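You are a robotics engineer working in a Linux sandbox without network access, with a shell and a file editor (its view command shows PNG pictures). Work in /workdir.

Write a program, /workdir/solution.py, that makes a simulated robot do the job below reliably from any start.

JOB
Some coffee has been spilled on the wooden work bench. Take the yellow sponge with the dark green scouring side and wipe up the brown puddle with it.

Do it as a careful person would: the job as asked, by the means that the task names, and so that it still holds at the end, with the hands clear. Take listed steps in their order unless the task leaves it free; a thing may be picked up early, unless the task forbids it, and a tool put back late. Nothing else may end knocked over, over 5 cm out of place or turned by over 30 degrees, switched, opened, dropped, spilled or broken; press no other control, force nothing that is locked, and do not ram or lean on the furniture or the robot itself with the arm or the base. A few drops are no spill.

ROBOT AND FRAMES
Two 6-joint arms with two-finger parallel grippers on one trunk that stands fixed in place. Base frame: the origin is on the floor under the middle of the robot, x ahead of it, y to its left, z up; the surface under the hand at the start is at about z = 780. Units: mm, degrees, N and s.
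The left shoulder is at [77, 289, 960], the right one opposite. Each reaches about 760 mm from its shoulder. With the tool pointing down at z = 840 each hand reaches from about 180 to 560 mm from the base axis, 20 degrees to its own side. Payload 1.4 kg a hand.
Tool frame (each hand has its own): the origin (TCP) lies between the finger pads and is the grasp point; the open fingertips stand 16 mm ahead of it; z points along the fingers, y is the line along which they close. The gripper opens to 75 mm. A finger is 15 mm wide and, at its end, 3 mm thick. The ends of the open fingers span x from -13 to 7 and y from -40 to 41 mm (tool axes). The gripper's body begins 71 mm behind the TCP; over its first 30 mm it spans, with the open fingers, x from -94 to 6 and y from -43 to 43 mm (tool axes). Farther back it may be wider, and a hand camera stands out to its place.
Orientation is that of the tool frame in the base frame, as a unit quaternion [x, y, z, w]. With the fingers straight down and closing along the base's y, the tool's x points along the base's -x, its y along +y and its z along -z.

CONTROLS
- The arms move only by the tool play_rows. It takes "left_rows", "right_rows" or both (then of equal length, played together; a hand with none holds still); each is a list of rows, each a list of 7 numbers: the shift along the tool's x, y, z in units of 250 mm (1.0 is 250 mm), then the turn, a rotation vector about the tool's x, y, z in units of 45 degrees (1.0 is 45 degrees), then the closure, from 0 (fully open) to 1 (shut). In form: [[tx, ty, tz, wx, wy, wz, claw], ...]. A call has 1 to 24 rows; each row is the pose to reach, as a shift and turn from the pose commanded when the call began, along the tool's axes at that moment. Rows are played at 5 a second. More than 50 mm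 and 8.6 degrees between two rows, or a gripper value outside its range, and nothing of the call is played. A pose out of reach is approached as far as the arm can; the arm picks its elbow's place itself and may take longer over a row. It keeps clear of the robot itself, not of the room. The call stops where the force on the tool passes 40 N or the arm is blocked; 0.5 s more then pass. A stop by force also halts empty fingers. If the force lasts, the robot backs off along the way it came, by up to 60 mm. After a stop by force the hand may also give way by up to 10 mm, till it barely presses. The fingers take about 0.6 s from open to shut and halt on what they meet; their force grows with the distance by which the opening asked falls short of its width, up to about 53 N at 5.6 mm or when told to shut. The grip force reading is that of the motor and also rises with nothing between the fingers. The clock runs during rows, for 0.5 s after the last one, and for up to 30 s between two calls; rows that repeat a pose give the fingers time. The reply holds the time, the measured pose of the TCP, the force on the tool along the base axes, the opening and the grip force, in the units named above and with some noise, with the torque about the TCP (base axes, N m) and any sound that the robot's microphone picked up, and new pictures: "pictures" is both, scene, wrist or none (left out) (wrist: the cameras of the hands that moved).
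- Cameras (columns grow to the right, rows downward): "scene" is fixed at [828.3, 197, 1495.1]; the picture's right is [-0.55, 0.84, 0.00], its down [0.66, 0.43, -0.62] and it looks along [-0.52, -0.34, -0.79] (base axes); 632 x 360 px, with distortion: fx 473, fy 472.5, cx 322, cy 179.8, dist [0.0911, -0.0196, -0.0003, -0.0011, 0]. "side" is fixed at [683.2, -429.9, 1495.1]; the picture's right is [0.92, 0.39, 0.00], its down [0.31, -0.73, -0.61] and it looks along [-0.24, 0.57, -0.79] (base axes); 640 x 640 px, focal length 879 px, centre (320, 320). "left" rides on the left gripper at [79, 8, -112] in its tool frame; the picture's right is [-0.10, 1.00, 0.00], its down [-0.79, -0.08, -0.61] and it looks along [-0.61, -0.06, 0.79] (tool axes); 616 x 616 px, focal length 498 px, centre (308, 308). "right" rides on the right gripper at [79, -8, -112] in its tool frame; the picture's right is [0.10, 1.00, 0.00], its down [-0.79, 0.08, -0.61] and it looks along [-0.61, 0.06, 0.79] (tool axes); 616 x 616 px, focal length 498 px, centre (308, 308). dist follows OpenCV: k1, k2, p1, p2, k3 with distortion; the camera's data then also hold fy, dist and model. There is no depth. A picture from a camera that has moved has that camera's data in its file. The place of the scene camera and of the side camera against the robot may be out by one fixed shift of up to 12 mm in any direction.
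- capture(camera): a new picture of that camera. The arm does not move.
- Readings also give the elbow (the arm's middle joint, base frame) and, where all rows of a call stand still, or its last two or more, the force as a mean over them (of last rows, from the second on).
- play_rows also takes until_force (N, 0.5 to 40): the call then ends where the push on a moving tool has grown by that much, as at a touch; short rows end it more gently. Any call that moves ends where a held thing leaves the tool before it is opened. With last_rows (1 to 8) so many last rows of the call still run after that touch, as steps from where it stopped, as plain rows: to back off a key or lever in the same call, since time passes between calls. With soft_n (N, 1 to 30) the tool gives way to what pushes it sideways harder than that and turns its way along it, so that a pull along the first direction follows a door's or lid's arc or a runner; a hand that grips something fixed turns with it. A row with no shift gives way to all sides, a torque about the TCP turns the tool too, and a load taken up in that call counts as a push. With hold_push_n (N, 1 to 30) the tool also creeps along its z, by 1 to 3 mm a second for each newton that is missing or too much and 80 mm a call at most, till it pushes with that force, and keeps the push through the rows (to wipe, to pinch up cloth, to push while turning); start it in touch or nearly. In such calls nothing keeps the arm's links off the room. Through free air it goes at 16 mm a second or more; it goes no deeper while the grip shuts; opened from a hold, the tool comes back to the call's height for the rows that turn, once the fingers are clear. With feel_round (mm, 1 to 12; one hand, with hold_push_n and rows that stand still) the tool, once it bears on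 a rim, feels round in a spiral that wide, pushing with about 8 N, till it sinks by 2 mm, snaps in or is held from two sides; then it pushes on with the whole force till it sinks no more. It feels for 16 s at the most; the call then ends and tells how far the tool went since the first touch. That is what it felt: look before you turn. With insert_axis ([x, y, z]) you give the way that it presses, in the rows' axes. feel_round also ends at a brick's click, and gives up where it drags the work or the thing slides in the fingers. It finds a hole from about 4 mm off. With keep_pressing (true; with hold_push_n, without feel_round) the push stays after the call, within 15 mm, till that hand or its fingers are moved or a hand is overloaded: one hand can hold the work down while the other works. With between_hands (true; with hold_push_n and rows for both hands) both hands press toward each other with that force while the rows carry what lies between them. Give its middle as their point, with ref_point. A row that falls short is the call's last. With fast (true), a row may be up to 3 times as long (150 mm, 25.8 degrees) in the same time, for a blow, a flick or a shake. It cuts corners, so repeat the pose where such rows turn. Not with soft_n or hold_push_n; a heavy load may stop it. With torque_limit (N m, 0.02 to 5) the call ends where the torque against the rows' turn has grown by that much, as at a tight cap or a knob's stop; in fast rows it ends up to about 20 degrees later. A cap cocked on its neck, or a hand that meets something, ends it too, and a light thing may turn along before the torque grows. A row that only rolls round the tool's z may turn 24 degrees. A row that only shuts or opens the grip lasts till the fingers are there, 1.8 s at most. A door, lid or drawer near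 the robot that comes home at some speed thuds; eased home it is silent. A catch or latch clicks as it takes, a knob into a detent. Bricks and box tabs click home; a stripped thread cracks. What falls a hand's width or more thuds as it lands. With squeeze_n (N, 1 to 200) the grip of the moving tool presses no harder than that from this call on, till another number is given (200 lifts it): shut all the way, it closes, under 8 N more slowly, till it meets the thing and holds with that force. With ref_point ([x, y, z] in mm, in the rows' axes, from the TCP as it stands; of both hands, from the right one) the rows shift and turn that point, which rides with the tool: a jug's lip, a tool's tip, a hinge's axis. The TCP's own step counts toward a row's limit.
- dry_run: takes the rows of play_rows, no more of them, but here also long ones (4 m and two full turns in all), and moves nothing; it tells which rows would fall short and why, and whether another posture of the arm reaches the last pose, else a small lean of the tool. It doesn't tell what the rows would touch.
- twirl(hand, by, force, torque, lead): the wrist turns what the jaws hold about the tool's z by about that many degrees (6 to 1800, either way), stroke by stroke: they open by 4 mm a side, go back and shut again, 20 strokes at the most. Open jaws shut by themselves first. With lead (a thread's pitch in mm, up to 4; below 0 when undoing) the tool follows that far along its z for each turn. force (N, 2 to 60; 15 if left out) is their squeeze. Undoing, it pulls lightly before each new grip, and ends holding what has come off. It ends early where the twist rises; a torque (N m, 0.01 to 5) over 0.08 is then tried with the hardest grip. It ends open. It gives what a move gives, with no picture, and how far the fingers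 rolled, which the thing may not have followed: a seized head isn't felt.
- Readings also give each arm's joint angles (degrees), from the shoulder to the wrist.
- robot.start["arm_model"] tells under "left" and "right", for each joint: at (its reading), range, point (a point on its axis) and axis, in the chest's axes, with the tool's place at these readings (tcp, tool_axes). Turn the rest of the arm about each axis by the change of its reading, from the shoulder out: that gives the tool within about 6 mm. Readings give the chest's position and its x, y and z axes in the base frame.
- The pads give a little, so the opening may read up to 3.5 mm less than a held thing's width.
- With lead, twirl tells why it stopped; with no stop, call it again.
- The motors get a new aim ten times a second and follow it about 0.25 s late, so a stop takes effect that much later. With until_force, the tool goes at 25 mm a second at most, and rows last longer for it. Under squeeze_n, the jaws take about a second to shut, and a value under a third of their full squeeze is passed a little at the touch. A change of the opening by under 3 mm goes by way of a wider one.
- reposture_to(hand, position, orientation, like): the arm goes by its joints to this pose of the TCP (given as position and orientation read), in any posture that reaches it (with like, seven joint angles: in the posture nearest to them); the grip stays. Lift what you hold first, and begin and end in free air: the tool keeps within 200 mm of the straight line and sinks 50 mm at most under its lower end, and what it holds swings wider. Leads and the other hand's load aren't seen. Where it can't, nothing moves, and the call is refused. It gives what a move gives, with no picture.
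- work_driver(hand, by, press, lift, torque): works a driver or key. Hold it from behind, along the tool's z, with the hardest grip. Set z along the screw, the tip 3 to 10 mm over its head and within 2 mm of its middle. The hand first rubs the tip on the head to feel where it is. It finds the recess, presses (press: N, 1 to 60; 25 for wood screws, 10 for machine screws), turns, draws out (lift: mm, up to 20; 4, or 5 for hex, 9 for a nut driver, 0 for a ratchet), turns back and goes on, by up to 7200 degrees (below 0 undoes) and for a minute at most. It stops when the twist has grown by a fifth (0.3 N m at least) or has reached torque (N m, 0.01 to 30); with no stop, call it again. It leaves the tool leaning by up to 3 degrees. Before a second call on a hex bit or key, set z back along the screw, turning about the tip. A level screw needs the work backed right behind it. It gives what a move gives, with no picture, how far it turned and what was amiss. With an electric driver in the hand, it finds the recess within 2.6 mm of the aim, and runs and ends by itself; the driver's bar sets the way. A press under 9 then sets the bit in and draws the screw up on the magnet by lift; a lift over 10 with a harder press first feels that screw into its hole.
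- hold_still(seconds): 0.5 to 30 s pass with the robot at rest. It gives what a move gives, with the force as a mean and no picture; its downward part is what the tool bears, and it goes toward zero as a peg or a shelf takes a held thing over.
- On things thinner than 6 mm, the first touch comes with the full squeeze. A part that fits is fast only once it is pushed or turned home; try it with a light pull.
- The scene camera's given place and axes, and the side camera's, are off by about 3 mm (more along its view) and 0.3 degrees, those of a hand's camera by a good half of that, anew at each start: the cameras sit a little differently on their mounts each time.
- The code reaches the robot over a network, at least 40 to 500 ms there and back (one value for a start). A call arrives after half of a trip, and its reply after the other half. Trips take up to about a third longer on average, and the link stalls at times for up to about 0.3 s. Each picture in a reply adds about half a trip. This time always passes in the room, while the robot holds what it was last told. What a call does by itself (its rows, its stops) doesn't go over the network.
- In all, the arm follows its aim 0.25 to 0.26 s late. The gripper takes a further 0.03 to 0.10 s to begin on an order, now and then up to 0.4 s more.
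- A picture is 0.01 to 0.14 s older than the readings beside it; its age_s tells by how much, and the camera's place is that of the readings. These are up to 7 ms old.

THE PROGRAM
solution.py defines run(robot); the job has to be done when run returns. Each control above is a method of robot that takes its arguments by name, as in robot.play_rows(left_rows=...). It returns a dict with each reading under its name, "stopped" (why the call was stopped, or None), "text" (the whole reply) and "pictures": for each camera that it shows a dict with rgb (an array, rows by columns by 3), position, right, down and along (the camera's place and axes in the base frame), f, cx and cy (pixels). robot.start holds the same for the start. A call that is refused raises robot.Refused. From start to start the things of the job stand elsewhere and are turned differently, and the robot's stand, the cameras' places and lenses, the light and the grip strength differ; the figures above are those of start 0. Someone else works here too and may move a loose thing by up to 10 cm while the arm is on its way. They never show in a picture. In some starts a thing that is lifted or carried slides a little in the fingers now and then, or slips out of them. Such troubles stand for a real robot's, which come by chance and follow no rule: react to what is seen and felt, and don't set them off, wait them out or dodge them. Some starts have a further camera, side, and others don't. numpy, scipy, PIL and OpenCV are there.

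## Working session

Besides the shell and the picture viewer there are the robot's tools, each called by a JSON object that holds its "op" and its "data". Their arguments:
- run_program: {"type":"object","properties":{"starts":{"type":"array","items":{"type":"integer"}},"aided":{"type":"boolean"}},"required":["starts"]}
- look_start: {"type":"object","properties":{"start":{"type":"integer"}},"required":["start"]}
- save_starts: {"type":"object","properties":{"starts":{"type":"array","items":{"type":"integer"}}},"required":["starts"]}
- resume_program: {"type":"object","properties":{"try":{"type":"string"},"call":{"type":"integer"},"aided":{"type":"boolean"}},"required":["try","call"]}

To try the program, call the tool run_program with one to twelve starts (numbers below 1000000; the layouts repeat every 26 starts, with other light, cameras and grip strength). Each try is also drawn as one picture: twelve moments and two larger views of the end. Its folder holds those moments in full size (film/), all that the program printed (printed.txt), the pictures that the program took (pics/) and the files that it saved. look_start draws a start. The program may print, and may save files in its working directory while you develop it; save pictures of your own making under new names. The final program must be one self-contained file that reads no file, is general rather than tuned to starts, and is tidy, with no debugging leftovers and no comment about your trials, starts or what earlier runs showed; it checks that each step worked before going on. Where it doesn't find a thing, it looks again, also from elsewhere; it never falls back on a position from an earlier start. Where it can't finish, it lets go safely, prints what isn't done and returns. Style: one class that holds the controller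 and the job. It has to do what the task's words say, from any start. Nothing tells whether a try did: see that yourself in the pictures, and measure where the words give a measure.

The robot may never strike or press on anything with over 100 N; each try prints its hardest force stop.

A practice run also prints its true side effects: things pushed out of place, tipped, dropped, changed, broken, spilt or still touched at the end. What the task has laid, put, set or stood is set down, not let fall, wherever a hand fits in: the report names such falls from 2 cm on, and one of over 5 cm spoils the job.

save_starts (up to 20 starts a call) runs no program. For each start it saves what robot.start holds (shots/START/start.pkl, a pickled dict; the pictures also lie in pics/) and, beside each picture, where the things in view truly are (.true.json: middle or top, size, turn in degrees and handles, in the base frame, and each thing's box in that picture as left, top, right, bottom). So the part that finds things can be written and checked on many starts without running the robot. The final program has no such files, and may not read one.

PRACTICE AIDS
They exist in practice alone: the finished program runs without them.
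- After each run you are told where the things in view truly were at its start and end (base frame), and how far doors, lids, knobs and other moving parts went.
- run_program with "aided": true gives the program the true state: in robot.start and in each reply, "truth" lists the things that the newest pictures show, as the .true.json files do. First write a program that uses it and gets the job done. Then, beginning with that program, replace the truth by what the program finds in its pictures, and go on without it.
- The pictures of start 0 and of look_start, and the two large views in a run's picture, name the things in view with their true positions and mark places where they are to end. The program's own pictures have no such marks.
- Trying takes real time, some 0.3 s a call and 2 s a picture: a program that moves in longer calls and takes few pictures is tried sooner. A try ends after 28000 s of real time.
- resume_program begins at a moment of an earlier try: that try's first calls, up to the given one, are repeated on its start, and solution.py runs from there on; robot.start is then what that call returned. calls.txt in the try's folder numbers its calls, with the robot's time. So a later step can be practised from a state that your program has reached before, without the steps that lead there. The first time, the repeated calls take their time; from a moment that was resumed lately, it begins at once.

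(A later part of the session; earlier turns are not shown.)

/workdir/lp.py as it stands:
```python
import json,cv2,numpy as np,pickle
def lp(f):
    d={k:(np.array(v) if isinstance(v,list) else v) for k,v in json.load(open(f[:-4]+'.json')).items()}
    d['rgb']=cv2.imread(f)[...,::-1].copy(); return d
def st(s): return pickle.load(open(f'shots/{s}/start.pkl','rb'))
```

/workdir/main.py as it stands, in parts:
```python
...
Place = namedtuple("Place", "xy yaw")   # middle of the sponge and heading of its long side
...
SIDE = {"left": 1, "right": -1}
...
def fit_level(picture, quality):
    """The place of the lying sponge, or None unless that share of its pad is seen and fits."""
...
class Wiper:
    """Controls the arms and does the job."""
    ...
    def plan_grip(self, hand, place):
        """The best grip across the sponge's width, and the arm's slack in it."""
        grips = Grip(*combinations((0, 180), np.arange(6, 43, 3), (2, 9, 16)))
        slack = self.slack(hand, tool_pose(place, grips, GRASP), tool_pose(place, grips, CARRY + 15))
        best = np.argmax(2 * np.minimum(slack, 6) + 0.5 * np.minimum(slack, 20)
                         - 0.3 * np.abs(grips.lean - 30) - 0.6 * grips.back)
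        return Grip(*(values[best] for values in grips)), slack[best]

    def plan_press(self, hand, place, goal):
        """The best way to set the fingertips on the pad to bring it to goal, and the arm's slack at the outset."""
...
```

{"op": "run_program", "data": {"starts": [38,46,47,48,51,32,36,39,42], "aided": true}}

```text
start 38: the program ran to its end; ended at 172 s after 128 calls; force stops 0; side effects: none; picture: runs/025_start38/film.png
truly, at the start (base frame, mm): sponge middle [568.0, 26.0, 796.0]; sanding block middle [525.0, -105.0, 795.0], turned -28.0 degrees; build plate middle [507.0, 250.0, 783.0], turned -90.0 degrees; printed cover middle [550.0, -230.0, 787.0], turned -98.0 degrees; printed bracket middle [525.0, -355.0, 793.0], turned -75.0 degrees; resin gimbal plate middle [403.0, 470.0, 790.0], turned -70.0 degrees; bench scale tare button middle [697.0, 85.0, 799.0], slid to -0.0 (shut 0.0, open 2.0); printed bracket middle [610.0, -400.0, 793.0], turned -35.0 degrees; box of nitrile gloves middle [533.0, 480.0, 813.0], turned -90.0 degrees; support offcut middle [510.0, -495.0, 784.0], turned 20.0 degrees
truly, at the end (base frame, mm): sponge middle [570.0, 24.0, 796.0]; sanding block middle [525.0, -105.0, 795.0], turned -28.0 degrees; build plate middle [507.0, 250.0, 783.0], turned -90.0 degrees; printed cover middle [550.0, -230.0, 787.0], turned -98.0 degrees; printed bracket middle [525.0, -355.0, 793.0], turned -75.0 degrees; resin gimbal plate middle [403.0, 470.0, 790.0], turned -70.0 degrees; bench scale tare button middle [697.0, 85.0, 799.0], slid to -0.0 (shut 0.0, open 2.0); printed bracket middle [610.0, -400.0, 793.0], turned -35.0 degrees; box of nitrile gloves middle [533.0, 480.0, 813.0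], turned -90.0 degrees; support offcut middle [510.0, -495.0, 784.0], turned 20.0 degrees
truly, parts that move: bench scale tare button slides from 0 (shut) to 2 (open) mm: -0 at the start, -0 to -0 on the way, -0 at the end; charger start button slides from 0 (shut) to 2 (open) mm: -0 at the start, -0 to -0 on the way, -0 at the end; charger mode dial turns from 0 (shut) to 180 (open) degrees: 0 at the start, 0 to 0 on the way, 0 at the end
FAULT ('drop', 1, 0.0)
The coffee is wiped up and the sponge lies on the bench again.
work_withl look_closely=True grasp=True wipe=False carry_home=False work_withl look_closely=True grasp=True wipe=True carry_home=True coffee_left lift_off coffee_left=False bench_is_clean=True | calls 128 t 171.5

start 46: the program ran to its end; ended at 174 s after 117 calls; force stops 0; side effects: none; picture: runs/025_start46/film.png
truly, at the start (base frame, mm): sponge middle [575.0, -62.0, 796.0]; sanding block middle [575.0, -205.0, 795.0], turned -28.0 degrees; printed cover middle [600.0, -330.0, 787.0], turned -98.0 degrees; printed bracket middle [575.0, -455.0, 793.0], turned -75.0 degrees; build plate middle [624.0, 193.0, 783.0], turned -90.0 degrees
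truly, at the end (base frame, mm): sponge middle [605.0, -87.0, 796.0]; sanding block middle [575.0, -205.0, 795.0], turned -28.0 degrees; printed cover middle [600.0, -330.0, 787.0], turned -98.0 degrees; printed bracket middle [575.0, -455.0, 793.0], turned -75.0 degrees; build plate middle [624.0, 193.0, 783.0], turned -90.0 degrees
truly, parts that move: bench scale tare button slides from 0 (shut) to 2 (open) mm: -0 at the start, -0 to -0 on the way, -0 at the end; charger mode dial turns from 0 (shut) to 180 (open) degrees: 0 at the start, 0 to 0 on the way, 0 at the end; charger start button slides from 0 (shut) to 2 (open) mm: -0 at the start, -0 to -0 on the way, -0 at the end
FAULT ('drop', 1, 0.55)
The coffee is wiped up and the sponge lies on the bench again.
work_withr look_closely=True grasp=True wipe=False carry_home=False work_withr look_closely=True grasp=True wipe=True carry_home=True coffee_left lift_off coffee_left=False bench_is_clean=True | calls 117 t 173.8

start 47: the program ran to its end; ended at 231 s after 167 calls; force stops 0; side effects: none; picture: runs/025_start47/film.png
truly, at the start (base frame, mm): sponge middle [560.0, -4.0, 796.0]; sanding block middle [525.0, -155.0, 795.0], turned -28.0 degrees; printed cover middle [550.0, -280.0, 787.0], turned -98.0 degrees; printed bracket middle [525.0, -405.0, 793.0], turned -75.0 degrees; build plate middle [574.0, 165.0, 783.0], turned -90.0 degrees; resin gimbal plate middle [470.0, 385.0, 790.0], turned -70.0 degrees
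truly, at the end (base frame, mm): sponge middle [572.0, -15.0, 796.0]; sanding block middle [525.0, -155.0, 795.0], turned -28.0 degrees; printed cover middle [550.0, -280.0, 787.0], turned -98.0 degrees; printed bracket middle [525.0, -405.0, 793.0], turned -75.0 degrees; build plate middle [574.0, 165.0, 783.0], turned -90.0 degrees; resin gimbal plate middle [470.0, 385.0, 790.0], turned -70.0 degrees
truly, parts that move: bench scale tare button slides from 0 (shut) to 2 (open) mm: -0 at the start, -0 to -0 on the way, -0 at the end; charger mode dial turns from 0 (shut) to 180 (open) degrees: 0 at the start, 0 to 0 on the way, 0 at the end
FAULT ('drop', 2, 0.3)
The coffee is wiped up and the sponge lies on the bench again.
work_withr look_closely=True grasp=True wipe=True carry_home=False coffee_left bench_is_clean=False work_withr look_closely=True grasp=True wipe=True carry_home=True coffee_left lift_off coffee_left=False bench_is_clean=True | calls 167 t 231.2

start 48: the program ran to its end; ended at 123 s after 92 calls; force stops 0; side effects: none; picture: runs/025_start48/film.png
truly, at the start (base frame, mm): sponge middle [556.0, -75.0, 796.0]; sanding block middle [525.0, -205.0, 795.0], turned -28.0 degrees; build plate middle [507.0, 150.0, 783.0], turned -90.0 degrees; printed cover middle [550.0, -330.0, 787.0], turned -98.0 degrees; resin gimbal plate middle [403.0, 370.0, 790.0], turned -70.0 degrees; printed bracket middle [525.0, -455.0, 793.0], turned -75.0 degrees; box of nitrile gloves middle [533.0, 380.0, 813.0], turned -90.0 degrees; bench scale tare button middle [697.0, -15.0, 799.0], slid to -0.0 (shut 0.0, open 2.0); printed bracket middle [610.0, -500.0, 793.0], turned -35.0 degrees; glue stick middle [723.0, 215.0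, 828.0], turned -90.0 degrees
truly, at the end (base frame, mm): sponge middle [557.0, -73.0, 796.0]; sanding block middle [525.0, -205.0, 795.0], turned -28.0 degrees; build plate middle [507.0, 150.0, 783.0], turned -90.0 degrees; printed cover middle [550.0, -330.0, 787.0], turned -98.0 degrees; resin gimbal plate middle [403.0, 370.0, 790.0], turned -70.0 degrees; printed bracket middle [525.0, -455.0, 793.0], turned -75.0 degrees; box of nitrile gloves middle [533.0, 380.0, 813.0], turned -90.0 degrees; bench scale tare button middle [697.0, -15.0, 799.0], slid to -0.0 (shut 0.0, open 2.0); printed bracket middle [610.0, -500.0, 793.0], turned -35.0 degrees; glue stick middle [723.0, 215.0, 828.0], turned -90.0 degrees
truly, parts that move: bench scale tare button slides from 0 (shut) to 2 (open) mm: -0 at the start, -0 to -0 on the way, -0 at the end; charger start button slides from 0 (shut) to 2 (open) mm: -0 at the start, -0 to -0 on the way, -0 at the end; charger mode dial turns from 0 (shut) to 180 (open) degrees: 0 at the start, 0 to 0 on the way, 0 at the end
FAULT ('moved', 30, 25, 12)
The coffee is wiped up and the sponge lies on the bench again.
work_withr look_closely=False work_withr look_closely=True grasp=True wipe=True carry_home=True coffee_left lift_off coffee_left=False bench_is_clean=True | calls 92 t 122.6

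start 51: the program ran to its end; ended at 171 s after 104 calls; force stops 0; side effects: none; picture: runs/025_start51/film.png
truly, at the start (base frame, mm): sponge middle [592.0, -53.0, 796.0]; build plate middle [555.0, 150.0, 783.0], turned -90.0 degrees; resin gimbal plate middle [451.0, 370.0, 790.0], turned -70.0 degrees; sanding block middle [575.0, -205.0, 795.0], turned -28.0 degrees; box of nitrile gloves middle [581.0, 380.0, 813.0], turned -90.0 degrees; printed cover middle [600.0, -330.0, 787.0], turned -98.0 degrees
truly, at the end (base frame, mm): sponge middle [590.0, -55.0, 796.0]; build plate middle [555.0, 150.0, 783.0], turned -90.0 degrees; resin gimbal plate middle [451.0, 370.0, 790.0], turned -70.0 degrees; sanding block middle [575.0, -205.0, 795.0], turned -28.0 degrees; box of nitrile gloves middle [581.0, 380.0, 813.0], turned -90.0 degrees; printed cover middle [600.0, -330.0, 787.0], turned -98.0 degrees
truly, parts that move: bench scale tare button slides from 0 (shut) to 2 (open) mm: -0 at the start, -0 to -0 on the way, -0 at the end; charger start button slides from 0 (shut) to 2 (open) mm: -0 at the start, -0 to -0 on the way, -0 at the end; charger mode dial turns from 0 (shut) to 180 (open) degrees: 0 at the start, 0 to 0 on the way, 0 at the end
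FAULT ('moved', -60, 70, 40)
The coffee is wiped up and the sponge lies on the bench again.
work_withl look_closely=False work_withr look_closely=True grasp=True wipe=True carry_home=True coffee_left lift_off coffee_left=False bench_is_clean=True | calls 104 t 170.0

start 32: the program ran to its end; ended at 145 s after 101 calls; force stops 0; side effects: none; picture: runs/025_start32/film.png
truly, at the start (base frame, mm): sponge middle [543.0, -33.0, 796.0]; build plate middle [508.0, 150.0, 783.0], turned -90.0 degrees; sanding block middle [525.0, -205.0, 795.0], turned -28.0 degrees; resin gimbal plate middle [404.0, 370.0, 790.0], turned -70.0 degrees; printed cover middle [550.0, -330.0, 787.0], turned -98.0 degrees; box of nitrile gloves middle [534.0, 380.0, 813.0], turned -90.0 degrees; bench scale tare button middle [698.0, -15.0, 799.0], slid to -0.0 (shut 0.0, open 2.0); printed bracket middle [525.0, -455.0, 793.0], turned -75.0 degrees; glue stick middle [724.0, 215.0, 828.0], turned -90.0 degrees
truly, at the end (base frame, mm): sponge middle [537.0, -32.0, 796.0]; build plate middle [508.0, 150.0, 783.0], turned -90.0 degrees; sanding block middle [525.0, -205.0, 795.0], turned -28.0 degrees; resin gimbal plate middle [404.0, 370.0, 790.0], turned -70.0 degrees; printed cover middle [550.0, -330.0, 787.0], turned -98.0 degrees; box of nitrile gloves middle [534.0, 380.0, 813.0], turned -90.0 degrees; bench scale tare button middle [698.0, -15.0, 799.0], slid to -0.0 (shut 0.0, open 2.0); printed bracket middle [525.0, -455.0, 793.0], turned -75.0 degrees; glue stick middle [724.0, 215.0, 828.0], turned -90.0 degrees
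truly, parts that move: bench scale tare button slides from 0 (shut) to 2 (open) mm: -0 at the start, -0 to -0 on the way, -0 at the end; charger start button slides from 0 (shut) to 2 (open) mm: -0 at the start, -0 to -0 on the way, -0 at the end
FAULT ('late', 40, 50, 20)
The coffee is wiped up and the sponge lies on the bench again.
work_withr look_closely=True grasp=False work_withr look_closely=True grasp=True wipe=True carry_home=True coffee_left lift_off coffee_left=False bench_is_clean=True | calls 101 t 145.1

start 36: the program ran to its end; ended at 220 s after 157 calls; force stops 0; side effects: none; picture: runs/025_start36/film.png
truly, at the start (base frame, mm): sponge middle [566.0, 24.0, 796.0]; build plate middle [574.0, 208.0, 783.0], turned -90.0 degrees; sanding block middle [525.0, -105.0, 795.0], turned -28.0 degrees; resin gimbal plate middle [470.0, 428.0, 790.0], turned -70.0 degrees; printed cover middle [550.0, -230.0, 787.0], turned -98.0 degrees; box of nitrile gloves middle [600.0, 438.0, 813.0], turned -90.0 degrees; printed bracket middle [525.0, -355.0, 793.0], turned -75.0 degrees
truly, at the end (base frame, mm): sponge middle [565.0, 24.0, 796.0]; build plate middle [574.0, 208.0, 783.0], turned -90.0 degrees; sanding block middle [525.0, -105.0, 795.0], turned -28.0 degrees; resin gimbal plate middle [470.0, 428.0, 790.0], turned -70.0 degrees; printed cover middle [550.0, -230.0, 787.0], turned -98.0 degrees; box of nitrile gloves middle [600.0, 438.0, 813.0], turned -90.0 degrees; printed bracket middle [525.0, -355.0, 793.0], turned -75.0 degrees
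truly, parts that move: bench scale tare button slides from 0 (shut) to 2 (open) mm: -0 at the start, -0 to -0 on the way, -0 at the end; charger start button slides from 0 (shut) to 2 (open) mm: -0 at the start, -0 to -0 on the way, -0 at the end; charger mode dial turns from 0 (shut) to 180 (open) degrees: 0 at the start, 0 to 0 on the way, 0 at the end
FAULT ('partial', 0, 50, 0)
The coffee is wiped up and the sponge lies on the bench again.
work_withl look_closely=True grasp=True wipe=True carry_home=True coffee_left=True wipe=True carry_home=True coffee_left=False lift_off coffee_left=False bench_is_clean=True | calls 157 t 219.8

start 39: the program ran to its end; ended at 134 s after 102 calls; force stops 0; side effects: none; picture: runs/025_start39/film.png
truly, at the start (base frame, mm): sponge middle [507.0, 32.0, 796.0]; sanding block middle [475.0, -155.0, 795.0], turned -28.0 degrees; build plate middle [466.0, 200.0, 783.0], turned -90.0 degrees; printed cover middle [500.0, -280.0, 787.0], turned -98.0 degrees; resin gimbal plate middle [362.0, 420.0, 790.0], turned -70.0 degrees; printed bracket middle [475.0, -405.0, 793.0], turned -75.0 degrees; bench scale tare button middle [656.0, 35.0, 799.0], slid to -0.0 (shut 0.0, open 2.0); box of nitrile gloves middle [492.0, 430.0, 813.0], turned -90.0 degrees; printed bracket middle [560.0, -450.0, 793.0], turned -35.0 degrees
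truly, at the end (base frame, mm): sponge middle [507.0, 28.0, 796.0]; sanding block middle [475.0, -155.0, 795.0], turned -28.0 degrees; build plate middle [466.0, 200.0, 783.0], turned -90.0 degrees; printed cover middle [500.0, -280.0, 787.0], turned -98.0 degrees; printed bracket middle [475.0, -405.0, 793.0], turned -75.0 degrees; resin gimbal plate middle [362.0, 420.0, 790.0], turned -70.0 degrees; bench scale tare button middle [656.0, 35.0, 799.0], slid to -0.0 (shut 0.0, open 2.0); box of nitrile gloves middle [492.0, 430.0, 813.0], turned -90.0 degrees; printed bracket middle [560.0, -450.0, 793.0], turned -35.0 degrees
truly, parts that move: bench scale tare button slides from 0 (shut) to 2 (open) mm: -0 at the start, -0 to -0 on the way, -0 at the end; charger start button slides from 0 (shut) to 2 (open) mm: -0 at the start, -0 to -0 on the way, -0 at the end; charger mode dial turns from 0 (shut) to 180 (open) degrees: 0 at the start, 0 to 0 on the way, 0 at the end
FAULT ('hidden', 3)
The coffee is wiped up and the sponge lies on the bench again.
work_withl work_withl look_closely=True grasp=True wipe=True carry_home=True coffee_left lift_off coffee_left=False bench_is_clean=True | calls 102 t 133.8

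start 42: the program ran to its end; ended at 177 s after 104 calls; force stops 0; side effects: none; picture: runs/025_start42/film.png
truly, at the start (base frame, mm): sponge middle [579.0, -45.0, 796.0]; sanding block middle [525.0, -155.0, 795.0], turned -28.0 degrees; printed cover middle [550.0, -280.0, 787.0], turned -98.0 degrees; build plate middle [531.0, 200.0, 783.0], turned -90.0 degrees; printed bracket middle [525.0, -405.0, 793.0], turned -75.0 degrees; resin gimbal plate middle [427.0, 420.0, 790.0], turned -70.0 degrees; printed bracket middle [610.0, -450.0, 793.0], turned -35.0 degrees; box of nitrile gloves middle [557.0, 430.0, 813.0], turned -90.0 degrees; bench scale tare button middle [721.0, 35.0, 799.0], slid to -0.0 (shut 0.0, open 2.0)
truly, at the end (base frame, mm): sponge middle [575.0, -44.0, 796.0]; sanding block middle [525.0, -155.0, 795.0], turned -28.0 degrees; printed cover middle [550.0, -280.0, 787.0], turned -98.0 degrees; build plate middle [531.0, 200.0, 783.0], turned -90.0 degrees; printed bracket middle [525.0, -405.0, 793.0], turned -75.0 degrees; resin gimbal plate middle [427.0, 420.0, 790.0], turned -70.0 degrees; printed bracket middle [610.0, -450.0, 793.0], turned -35.0 degrees; box of nitrile gloves middle [557.0, 430.0, 813.0], turned -90.0 degrees; bench scale tare button middle [721.0, 35.0, 799.0], slid to -0.0 (shut 0.0, open 2.0)
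truly, parts that move: bench scale tare button slides from 0 (shut) to 2 (open) mm: -0 at the start, -0 to -0 on the way, -0 at the end; charger start button slides from 0 (shut) to 2 (open) mm: -0 at the start, -0 to -0 on the way, -0 at the end
FAULT ('blind',)
The coffee is wiped up and the sponge lies on the bench again.
work_withl work_withr look_closely=True grasp=True wipe=True carry_home=True coffee_left=False lift_off coffee_left=False bench_is_clean=True | calls 104 t 176.1
```

```bash
cd /workdir && grep "survey\|plan_place" runs/025_start46/dbg.txt runs/025_start47/dbg.txt | cut -c1-170; grep "find_traces\|plan_strokes" runs/025_start36/dbg.txt | cut -c1-170; cat > t10.py <<'EOF'
from main import *
from lp import *
import types,json
np.set_printoptions(precision=0,suppress=True,linewidth=250)
j=Wiper(types.SimpleNamespace(start=st(0)))
for s in range(26):
    d=st(s); pl=fit_level(d['pictures']['side'],0.5); T={}
    for c in ('scene','side','left','right'):
        t=json.load(open(f'shots/{s}/pics/000_{c}.true.json')); t=t if isinstance(t,list) else t.get('things',t)
        T.update({x['name']:np.array(x['centre'][:2]) for x in t})
    pl=Place(T['sponge'],pl.yaw); o=T['sanding block']-[525,-155]
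    print(s,pl.xy,round(pl.yaw),'stand',o,'rel',pl.xy-o,'tare',T.get('bench scale tare button',o*np.nan)-o,'grip',max(j.plan_grip(h,pl)[1] for h in SIDE).round(),'press',max(j.plan_press(h,pl,pl)[1] for h in SIDE).round())
for y in (0,-30,-60,-100,-150):
    print(y,[(x,int(j.plan_press('right',Place(np.array([x,y]),0.),Place(np.array([x,y]),0.))[1])) for x in range(660,790,20)])
EOF
python t10.py
```

```text
runs/025_start46/dbg.txt:[1] survey () -> Place([561.3 -56.8] -13.7) 
runs/025_start46/dbg.txt:[24] plan_place (Place([562.8 -53.9] -14.1), (0, 30, 2), 3) -> Place([562.8 -53.9] -14.1) 
runs/025_start46/dbg.txt:[29] survey () -> Place([466.9 -65. ] -16.8) 
runs/025_start46/dbg.txt:[100] plan_place (Place([562.8 -53.9] -14.1), (0, 30, 2), 3) -> Place([592.8 -83.9] -14.1) 
runs/025_start47/dbg.txt:[1] survey () -> Place([553.2  -1.4] 6.4) 
runs/025_start47/dbg.txt:[65] plan_place (Place([552.5  -1.3] 6.3), (0, 36, 2), 3) -> Place([552.5  -1.3] 6.3) 
runs/025_start47/dbg.txt:[77] survey () -> Place([437.4 -27.3] 12.1) 
runs/025_start47/dbg.txt:[150] plan_place (Place([552.5  -1.3] 6.3), (0, 30, 2), 3) -> Place([567.5 -16.3] 6.3) 
[21] plan_strokes () -> (Place([393.8 100.5] -39.9), Place([436.   65.2] -39.9), Place([409.8  33.9] -39.9), Place([367.6  69.2] -39.9)) 
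[80] find_traces  -> mask(1364 at [403.2 -12.9]) 
[80] plan_strokes () -> (Place([401.2  44.9] -40.6), Place([442.9   9.1] -40.6), Place([411.  -28.1] -40.6), Place([369.2   7.7] -40.6)) 
[144] find_traces  -> mask(0 at 0) 
[157] find_traces  -> mask(0 at 0) 
[157] find_traces  -> mask(0 at 0) 
0 [620. -22.] -16 stand [50.  0.] rel [570. -22.] tare [nan nan] grip 10.0 press 21.0
1 [619.  28.] -26 stand [-50.  50.] rel [669. -22.] tare [nan nan] grip 25.0 press 22.0
2 [661. -44.] -21 stand [ 0. 50.] rel [661. -94.] tare [nan nan] grip -32.0 press 16.0
3 [634. -41.] 1 stand [0. 0.] rel [634. -41.] tare [681.  35.] grip 5.0 press 23.0
4 [698. -59.] 10 stand [0. 0.] rel [698. -59.] tare [725.  35.] grip -23.0 press 7.0
5 [618. -50.] 12 stand [ 50. -50.] rel [568.   0.] tare [nan nan] grip 19.0 press 23.0
6 [543. -33.] 53 stand [  0. -50.] rel [543.  17.] tare [698.  35.] grip 34.0 press 56.0
7 [548. -46.] -26 stand [  0. -50.] rel [548.   4.] tare [nan nan] grip 22.0 press 57.0
8 [573.  52.] 83 stand [-50.  50.] rel [623.   2.] tare [725.  35.] grip -15.0 press 38.0
9 [589.  -2.] -18 stand [0. 0.] rel [589.  -2.] tare [nan nan] grip 22.0 press 25.0
10 [566.  24.] 19 stand [ 0. 50.] rel [566. -26.] tare [nan nan] grip 29.0 press 32.0
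11 [537. -42.] -13 stand [0. 0.] rel [537. -42.] tare [680.  35.] grip 29.0 press 62.0
12 [568.  26.] 6 stand [ 0. 50.] rel [568. -24.] tare [697.  35.] grip 27.0 press 31.0
13 [507.  32.] 1 stand [-50.   0.] rel [557.  32.] tare [706.  35.] grip 49.0 press 65.0
14 [633.  23.] 39 stand [50. 50.] rel [583. -27.] tare [nan nan] grip 1.0 press 20.0
15 [ 711. -147.] -25 stand [50.  0.] rel [ 661. -147.] tare [nan nan] grip -40.0 press 8.0
16 [579. -45.] 0 stand [0. 0.] rel [579. -45.] tare [721.  35.] grip 19.0 press 30.0
17 [524.  47.] 23 stand [0. 0.] rel [524.  47.] tare [nan nan] grip 30.0 press 64.0
18 [524. -11.] -5 stand [-50. -50.] rel [574.  39.] tare [687.  35.] grip 29.0 press 61.0
19 [675. -92.] -67 stand [0. 0.] rel [675. -92.] tare [nan nan] grip -93.0 press 20.0
20 [575. -62.] -14 stand [ 50. -50.] rel [525. -12.] tare [nan nan] grip 28.0 press 41.0
21 [560.  -4.] 7 stand [0. 0.] rel [560.  -4.] tare [nan nan] grip 29.0 press 27.0
22 [556. -75.] -22 stand [  0. -50.] rel [556. -25.] tare [nan nan] grip 21.0 press 61.0
23 [593.  -9.] 84 stand [50.  0.] rel [543.  -9.] tare [nan nan] grip -16.0 press 22.0
24 [671. -71.] -69 stand [0. 0.] rel [671. -71.] tare [nan nan] grip -84.0 press 16.0
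25 [592. -53.] 50 stand [ 50. -50.] rel [542.  -3.] tare [nan nan] grip 23.0 press 22.0
0 [(660, 10), (680, 0), (700, -17), (720, -35), (740, -54), (760, -72), (780, -90)]
-30 [(660, 10), (680, 8), (700, -5), (720, -24), (740, -42), (760, -61), (780, -79)]
-60 [(660, 20), (680, 8), (700, 5), (720, -13), (740, -32), (760, -50), (780, -69)]
-100 [(660, 20), (680, 17), (700, 10), (720, 0), (740, -19), (760, -38), (780, -58)]
-150 [(660, 23), (680, 19), (700, 11), (720, 8), (740, -7), (760, -26), (780, -46)]
```

```bash
cd /workdir && wc main.py && sed -n 1,420p main.py
```

```text
  813  4522 38080 main.py
"""Take the sponge, wipe up the coffee puddle with it and lay it down again.

The fixed cameras map the bench. The arm's readings are off by several degrees, so the hand camera
measures the sponge's green pad, which is known to lie level, and that corrects the readings.
Lengths are in mm and angles in degrees, in the base frame unless stated otherwise.
"""
from collections import namedtuple

import cv2
import numpy as np
from scipy import ndimage
from scipy.optimize import least_squares
from scipy.spatial.transform import Rotation

Pose = namedtuple("Pose", "p R")        # position and axes
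Place = namedtuple("Place", "xy yaw")   # middle of the sponge and heading of its long side
Grip = namedtuple("Grip", "turn lean back")   # the tool's heading against the sponge, its lean, its offset

# The robot
SIDE = {"left": 1, "right": -1}
OTHER = {"left": "right", "right": "left"}
ARM_BASE = {hand: np.array([60.0, 300.0 * side, 960.0]) for hand, side in SIDE.items()}
SHOULDER_LINK, UPPER_ARM, FOREARM, WRIST_LINK = 20.0, 264.0, 252.2, 74.0
WRIST_ZERO, WRIST_RANGE, ROLL_RANGE = 76.2, 88.0, 118.0
MIN_STRETCH, MAX_STRETCH = 120.0, 510.0
TRUNK_FRONT = 200.0
FULL_GAP = 75.0
WRIST = np.array([-44.0, 0.0, -166.3])   # this and the next three are in the tool frame
CAMERA = np.array([79.0, 0.0, -112.0])
VIEW_POINT = np.array([-46.0, 0.0, 140.0])
FINGER_EDGES = np.array([[[-5.3, 37.5, 14.3], [-15.3, 37.5, 3.1]],
                         [[7.5, 39.5, 13.2], [4.2, 45.3, -3.5]]])

# The bench and the sponge
UP = np.array([0.0, 0.0, 1.0])
LEVEL = 1 - UP
BENCH_Z = 780.0
CELL = 2.0
MAP = np.dstack(np.meshgrid(np.arange(220, 850, CELL), np.arange(-450, 450, CELL), [BENCH_Z], indexing="ij"))
SPONGE = np.array([94.8, 64.1, 32.0])
PAD_Z = BENCH_Z + SPONGE[2]
PAD_THICKNESS, PAD_CORNER, PAD_BEVEL = 6.6, 8.4, 1.6

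# The job; heights are those of the TCP over the pad of the lying sponge
HOVER, CARRY, GRASP = 32.0, 40.0, -7.0
PRESS, SET_DOWN, WIPE = -9.0, -13.0, -21.0   # aimed below the touch, so that the soft arm bears down lightly
HOLD_GAP, PRESS_GAP, LOST_GAP, EMPTY_GAP = 52.0, 44.0, 28.0, 4.0
SQUEEZES, MAX_PUSH = (6.0, 7.5, 9.0, 11.0, 14.0), 7.5   # N
WIPE_MARGIN, STROKE, PASSES = 12.0, 55.0, 3
TAKE_TRIES, ROUNDS = 12, 6


# ---------------------------------------------------------------- geometry

def turn(axis, degrees):
    """Rotation matrices about one axis, for one angle or an array of them."""
    matrices = Rotation.from_euler(axis, np.reshape(degrees, (-1, 1)), degrees=True).as_matrix()
    return matrices.reshape(np.shape(degrees) + (3, 3))


def tool_axes(yaw, lean):
    """The fingers point down, tipped forward by lean toward the heading yaw."""
    return turn("z", yaw) @ turn("y", 180 - np.asarray(lean))


def bearing(vector):
    return np.degrees(np.arctan2(vector[..., 1], vector[..., 0]))


def wrap(angle, period=360):
    return (angle + period / 2) % period - period / 2


def at_height(xy, z):
    return np.insert(np.asarray(xy, float), 2, z, axis=-1)


def combinations(*choices):
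    """One flat array for each list of choices, which together run through all combinations."""
    return [values.ravel() for values in np.meshgrid(*choices)]


def top_of(place):
    return Pose(at_height(place.xy, PAD_Z), turn("z", place.yaw))


def place_of(top):
    return Place(top.p[:2], bearing(top.R[:, 0]))


def agree(place, other, distance, angle):
    return np.linalg.norm(place.xy - other.xy) < distance and abs(wrap(place.yaw - other.yaw, 180)) < angle


def tool_pose(place, grip, height):
    """The tool's pose for a grip on the sponge at a place."""
    yaw = place.yaw + grip.turn
    offset = turn("z", yaw)[..., 0] * np.expand_dims(grip.back, -1)
    return Pose(at_height(place.xy, PAD_Z + height) - offset, tool_axes(yaw, grip.lean))


def between(place, goal, share):
    return Place(place.xy + share * (goal.xy - place.xy), place.yaw + share * (goal.yaw - place.yaw))


def stopover(place, goal):
    """The place between turning and sliding to goal, and how far sideways the slide runs.

    Pulled sideways the sponge tips, so it is turned first or last, whichever slides it more lengthwise.
    """
    before, after = (np.abs(wrap(end.yaw - bearing(goal.xy - place.xy), 180)) for end in (place, goal))
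    turn_first = after < before
    return (Place(np.where(turn_first[..., None], place.xy, goal.xy), np.where(turn_first, goal.yaw, place.yaw)),
            np.minimum(before, after))


def line(start, end, step):
    """Poses from start to end, close enough together to be played as rows."""
    spin = Rotation.from_matrix(start.R.T @ end.R).as_rotvec()
    count = int(max(np.linalg.norm(end.p - start.p) / step, np.degrees(np.linalg.norm(spin)) / min(7, step / 2))) + 1
    return [Pose(start.p + t * (end.p - start.p), start.R @ Rotation.from_rotvec(t * spin).as_matrix())
            for t in np.arange(1, count + 1) / count]


def arm_plane(hand, pose):
    """Axes whose x points from the arm's base toward its wrist."""
    return turn("z", bearing(pose.p + pose.R @ WRIST - ARM_BASE[hand]))


def arm_slack(hand, pose):
    """Room left to the nearest limit of the arm (mm or degrees); below zero the pose is out of reach."""
    wrist = pose.p + pose.R @ WRIST - ARM_BASE[hand]
    axes = arm_plane(hand, pose).swapaxes(-1, -2) @ pose.R
    pitch = np.arctan2(axes[..., 0, 2], -axes[..., 2, 2])
    out = np.hypot(wrist[..., 0], wrist[..., 1]) - SHOULDER_LINK - WRIST_LINK * np.sin(pitch)
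    up = wrist[..., 2] + WRIST_LINK * np.cos(pitch)
    stretch = np.hypot(out, up)
    droop = np.arccos(np.clip((FOREARM ** 2 + stretch ** 2 - UPPER_ARM ** 2) / (2 * FOREARM * stretch), -1, 1))
    bend = WRIST_ZERO + np.degrees(np.arctan2(up, out) - droop - pitch)
    roll = np.arccos(np.clip(-axes[..., 0, 0] * np.cos(pitch) - axes[..., 2, 0] * np.sin(pitch), -1, 1))
    return np.min([MAX_STRETCH - stretch, stretch - MIN_STRETCH, WRIST_RANGE - np.abs(bend),
                   ROLL_RANGE - np.degrees(roll), (pose.p + pose.R @ CAMERA)[..., 0] - TRUNK_FRONT], axis=0)


# ---------------------------------------------------------------- pictures

def project(picture, points):
    """The pixels at which points appear."""
    rays = points - picture["position"]
    depth = np.maximum(rays @ picture["along"], 1.0)
    x = np.clip(rays @ picture["right"] / depth, -1.2, 1.2)
    y = np.clip(rays @ picture["down"] / depth, -1.2, 1.2)
    k1, k2, p1, p2, k3 = picture.get("dist", np.zeros(5))
    r2 = np.minimum(x * x + y * y, 1.2)
    gain = 1 + r2 * (k1 + r2 * (k2 + r2 * k3))
    u = x * gain + 2 * p1 * x * y + p2 * (r2 + 2 * x * x)
    v = y * gain + 2 * p2 * x * y + p1 * (r2 + 2 * y * y)
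    return np.stack([picture["f"] * u + picture["cx"],
                     picture.get("fy", picture["f"]) * v + picture["cy"]], -1) - 0.5


def cast(picture, pixels, z):
    """The points at height z that pixels show."""
    lens = np.array([[picture["f"], 0, picture["cx"]], [0, picture.get("fy", picture["f"]), picture["cy"]], [0, 0, 1]])
    flat = cv2.undistortPoints(pixels[:, None] + 0.5, lens, np.array(picture.get("dist", np.zeros(5)), float))[:, 0]
    rays = flat @ np.array([picture["right"], picture["down"]]) + picture["along"]
    return picture["position"] + rays * (z - picture["position"][2]) / np.minimum(rays[:, 2:], -1e-3)


def inside(picture, pixels, border):
    rows, columns = picture["rgb"].shape[:2]
    return np.all((pixels >= border) & (pixels <= np.array([columns, rows]) - 1 - border), -1)


def blur(image, sigma):
    return cv2.GaussianBlur(image, (0, 0), sigma)


def against_wood(picture):
    """The colours as multiples of the bench's own, which takes out exposure and colour cast."""
    pixels = project(picture, MAP[::3, ::3])
    u, v = pixels[inside(picture, pixels, 0)].astype(int).T
    rgb = picture["rgb"].astype(np.float32) + 1
    samples = rgb[v, u]
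    red, yellow = np.log(samples[:, :2] / samples[:, 1:]).T
    wood = samples[(red > 0.05) & (red < 0.75) & (yellow > 0.15) & (yellow < 0.8) & (samples[:, 0] > 70)]
    return rgb / (np.median(wood, 0) if len(wood) > 30 else np.float32([160, 115, 75]))


# ---------------------------------------------------------------- the sponge in a picture

def pad_model():
    """Points on the rounded rim of the scouring pad, about the middle of its top."""
    points = []
    for inset, depth in ((0, PAD_THICKNESS), (0, PAD_BEVEL), (0.3 * PAD_BEVEL, 0.3 * PAD_BEVEL), (PAD_BEVEL, 0)):
        for quarter, signs in enumerate(((1, 1), (-1, 1), (-1, -1), (1, -1))):
            for angle in np.radians(np.linspace(0, 90, 5) + 90 * quarter):
                arc = (PAD_CORNER - inset) * np.array([np.cos(angle), np.sin(angle)])
                points.append([*((SPONGE[:2] / 2 - PAD_CORNER) * signs + arc), -depth])
    return np.array(points)


PAD = pad_model()


def pad_outline(picture):
    """Subpixel points on the edge of the largest green patch, or None."""
    colours = against_wood(picture)
    r, g, b = cv2.split(blur(colours, 1.0))
    greenness = (g - r) / (g + r + 0.02) + 0.25 * (g - b) / (g + b + 0.02)
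    green = ndimage.binary_opening((greenness > 0.19) & (g > 0.75 * b), np.ones((3, 3)))
    contours, _ = cv2.findContours(green.astype(np.uint8), cv2.RETR_EXTERNAL, cv2.CHAIN_APPROX_NONE)
    contour = max(contours, key=cv2.contourArea, default=None)
    if contour is None or cv2.contourArea(contour) < 200:
        return None
    edge = ndimage.gaussian_filter1d(contour[:, 0].astype(float), 2, axis=0, mode="wrap")
    normal = (np.roll(edge, -4, 0) - np.roll(edge, 4, 0))[:, ::-1] * [-1, 1]
    normal /= np.linalg.norm(normal, axis=1, keepdims=True) + 1e-9
    probes = edge[:, None] + normal[:, None] * np.arange(-4, 4.1, 0.5)[:, None]
    redness = blur(colours[..., 0] - 0.6 * colours[..., 1], 0.8)
    profile = ndimage.map_coordinates(redness, [probes[..., 1], probes[..., 0]], order=1, mode="nearest")
    inner = profile[:, :2].mean(1, keepdims=True)
    rise = profile[:, -2:].mean(1, keepdims=True) - inner
    beyond = np.clip((profile - inner) / np.maximum(rise, 1e-3), 0, 1).mean(1, keepdims=True)
    edge = (edge + normal * (0.5 - beyond) * 8.5)[inside(picture, edge, 5) & (rise[:, 0] > 0.03)]
    return edge[::max(1, len(edge) // 150)] if len(edge) > 40 else None


def hull(points):
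    return points[cv2.convexHull(points.astype(np.float32), returnPoints=False)[:, 0]]


def hull_area(points):
    return cv2.contourArea(hull(points).astype(np.float32))


def outside_pad(picture, top, pixels):
    """How far each pixel lies outside the outline that a pad with this top would have."""
    corners = hull(project(picture, PAD @ top.R.T + top.p))
    normal = (np.roll(corners, -1, 0) - corners)[:, ::-1] * [1, -1]
    normal /= np.linalg.norm(normal, axis=1, keepdims=True) + 1e-12
    return (pixels @ normal.T - (corners * normal).sum(1)).max(1)


def fit_level(picture, quality):
    """The place of the lying sponge, or None unless that share of its pad is seen and fits."""
    edge = pad_outline(picture)
    if edge is None:
        return None
    middle = cast(picture, edge, PAD_Z).mean(0)[:2]
    fit = min((least_squares(lambda v: outside_pad(picture, top_of(Place(v[:2], v[2])), edge),
                             [*middle, yaw], loss="cauchy", max_nfev=40) for yaw in (-60, 1, 60)),
              key=lambda result: result.cost)
    place = Place(fit.x[:2], wrap(fit.x[2], 180))
    top = top_of(place)
    seen, whole = hull_area(edge), hull_area(project(picture, PAD @ top.R.T + top.p))
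    fitting = np.mean(np.abs(fit.fun) < 0.035 * np.sqrt(whole))
    return place if fitting * min(seen, whole) > quality * max(seen, whole) else None


def fit_free(picture, guess, tolerance):
    """The pose of the pad's top in a close picture, or None unless most of its edge fits within tolerance (px)."""
    edge = pad_outline(picture)
    if edge is None:
        return None

    def top(v):
        return Pose(guess.p + v[:3], Rotation.from_euler("zxy", v[3:], degrees=True).as_matrix() @ guess.R)

    def misfit(v, level):
        return np.r_[outside_pad(picture, top(v), edge), level * v[4:]]

    fit = least_squares(misfit, np.zeros(6), args=(10,), max_nfev=30)
    fit = least_squares(misfit, fit.x, args=(0.1,), loss="cauchy", f_scale=tolerance, max_nfev=40)
    return top(fit.x) if np.mean(np.abs(fit.fun) < tolerance) > 0.65 else None


# ---------------------------------------------------------------- maps of the bench

def from_above(picture, image):
    """An image laid onto the cells of MAP, and the mask of the cells that it covers."""
    pixels = project(picture, MAP).astype(np.float32)
    return cv2.remap(image, pixels, None, cv2.INTER_LINEAR, borderMode=cv2.BORDER_REPLICATE), inside(picture, pixels, 2)


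def grown(mask, by):
    return ndimage.distance_transform_edt(~mask) * CELL <= by if mask.any() else mask


def patches(mask, least_area):
    labels, _ = ndimage.label(mask)
    return [labels == k for k in np.flatnonzero(np.bincount(labels.ravel()) * CELL ** 2 >= least_area) if k]


def bench_colours(picture):
    """Per cell: brightness, and how much redder and yellower it is than wood in like shade; NaN if unseen."""
    logs, seen = from_above(picture, np.log(blur(against_wood(picture), 0.8) + 0.03))
    r, g, b = np.where(seen, np.moveaxis(blur(logs, 0.8), 2, 0), np.nan)
    shade = np.minimum(r, 0)
    return g, r - g + 0.15 * shade, g - b + 0.2 * shade


def wood_coloured(red, yellow):
    return (np.abs(red) < 0.17) & (np.abs(yellow) < 0.25)


def find_puddle(picture):
    """The mask of the brownest patch that is dark, ragged, wholly in view and ringed by wood, or None."""
    light, red, yellow = bench_colours(picture)
    border, wood = grown(np.isnan(light), 4), wood_coloured(red, yellow)
    found = []
    for patch in patches(ndimage.binary_closing(red > 0.2, iterations=2), 1800):
        _, (length, width), _ = cv2.minAreaRect(np.argwhere(patch).astype(np.float32))
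        ragged = patch.sum() < 0.84 * (length + 1) * (width + 1)
        on_wood = wood[grown(patch, 16) & ~grown(patch, 6)].mean() > 0.65 and not border[patch].any()
        if ragged and on_wood and np.median(light[patch]) < -0.65 and np.median(red[patch]) > 0.26:
            found.append(ndimage.binary_fill_holes(patch))
    return max(found, key=lambda patch: np.median(red[patch] + 0.3 * yellow[patch]), default=None)


def find_traces(picture, puddle):
    """The mask of the coffee that is left where the puddle was, or None if that spot is hidden."""
    _, red, _ = bench_colours(picture)
    near, around = grown(puddle, 10), grown(puddle, 25)
    traces = np.zeros_like(puddle)
    for patch in patches(red > 0.06, 30) + patches(red > 0.15, 30):
        if near[patch].mean() > 0.5 and around[patch].all() and red[patch].max() > 0.1:
            traces |= patch
    return traces if traces.any() or np.mean(red[puddle] > -0.2) > 0.9 else None


def find_bare_wood(picture, sponge):
    """The mask of the cells that show plain wood, or only the sponge at its place."""
    _, red, yellow = bench_colours(picture)
    grey, seen = from_above(picture, blur(np.log(against_wood(picture)[..., :2].mean(2) + 0.15), 0.6))
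    rough = blur(np.abs(blur(grey, 0.5) - blur(grey, 1.5)), 2.5)
    wood = wood_coloured(red, yellow)
    bare = wood & (rough < 2.5 * np.percentile(rough[wood], 35))
    things = patches(blur(bare.astype(np.float32), 2.5) < 0.5, 1200)
    top = top_of(sponge)
    body = np.r_[PAD, PAD * LEVEL - SPONGE * UP] @ top.R.T + top.p
    outline = np.zeros(picture["rgb"].shape[:2], np.uint8)
    cv2.fillConvexPoly(outline, hull(project(picture, body)).round().astype(np.int32), 1)
    return ~np.any(things, axis=0) | grown((from_above(picture, outline)[0] > 0) & seen, 12)


def clutter_under(clutter, place):
    """The share of the sponge's footprint that meets the clutter, for one place or an array of them."""
    footprint = np.c_[tuple(combinations(np.linspace(-0.5, 0.5, 7), np.linspace(-0.5, 0.5, 5)))] * SPONGE[:2]
    points = footprint @ turn("z", -place.yaw)[..., :2, :2] + place.xy[..., None, :]
    cells = np.moveaxis((points - MAP[0, 0, :2]) / CELL, -1, 0)
    return ndimage.map_coordinates(clutter, cells, order=0, cval=1.0).mean(-1)


class Wiper:
    """Controls the arms and does the job."""

    def __init__(self, robot):
        self.robot = robot
        self.now = robot.start
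        self.rest = {hand: self.read(hand) for hand in SIDE}
        self.aim = dict(self.rest)
        self.gap = dict.fromkeys(SIDE, FULL_GAP)
        self.shift = {hand: np.zeros(3) for hand in SIDE}
        self.twist = {hand: np.eye(3) for hand in SIDE}
        self.mount = {hand: self.find_mount(hand) for hand in SIDE}
        self.hand = "right"
        self.puddle = self.clutter = self.home = self.grip = None
        self.traces = np.zeros(MAP.shape[:2], bool)
        self.wiped = False

    # ------------------------------------------------------------ where the hands truly are

    def read(self, hand):
        return Pose(np.array(self.now[hand + "_position"], float),
                    Rotation.from_quat(self.now[hand + "_orientation"]).as_matrix())

    def find_mount(self, hand):
        """How far the hand's camera sits off its stated place, judged by where it sees the open fingers."""
        picture, tool = self.now["pictures"][hand], self.read(hand)
        shade = blur(np.log(picture["rgb"][..., 0].astype(np.float32) + 8), 1.2)
        steps = np.arange(-6, 6.1, 0.25)
        shifts = np.c_[tuple(combinations(steps, steps))] @ np.array([picture["right"], picture["down"]])
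        contrast = 0
        for start, end in np.r_[FINGER_EDGES, FINGER_EDGES * [1, -1, 1]]:
            u, v = project(picture, np.linspace(start, end, 14) @ tool.R.T + tool.p - shifts[:, None]).T
            left, right = (ndimage.map_coordinates(shade, [v, u + du], order=1) for du in (-1.5, 1.5))
            contrast += np.tanh(np.abs(left - right)).mean(0)
        return tool.R.T @ shifts[contrast.argmax()]

    def skew(self, hand, pose):
        """The turn from the read axes to the true ones; it swings round with the arm."""
        plane = arm_plane(hand, pose)
        return plane @ self.twist[hand] @ plane.swapaxes(-1, -2)

    def as_read(self, hand, pose):
        return Pose(pose.p - self.shift[hand], self.skew(hand, pose).swapaxes(-1, -2) @ pose.R)

    def tool(self):
        """The true pose of the working hand."""
        read = self.read(self.hand)
        return Pose(read.p + self.shift[self.hand], self.skew(self.hand, read) @ read.R)

    def calibrate(self, seen, place):
        """Correct the working hand's readings so that the pad it has seen lies level at place."""
        top, read, tool = top_of(place), self.read(self.hand), self.tool()
        fix, plane = top.R @ seen.R.T, arm_plane(self.hand, read)
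        self.shift[self.hand] = top.p + fix @ (tool.p - seen.p) - read.p
        self.twist[self.hand] = plane.T @ fix @ tool.R @ read.R.T @ plane

    def opening(self):
        return self.now[self.hand + "_finger_gap"]

    def pushing_hard(self):
        return self.now[self.hand + "_force"][2] > MAX_PUSH

    def slack(self, hand, *poses):
        return np.min([arm_slack(hand, self.as_read(hand, pose)) for pose in poses], axis=0)

    # ------------------------------------------------------------ moving
```

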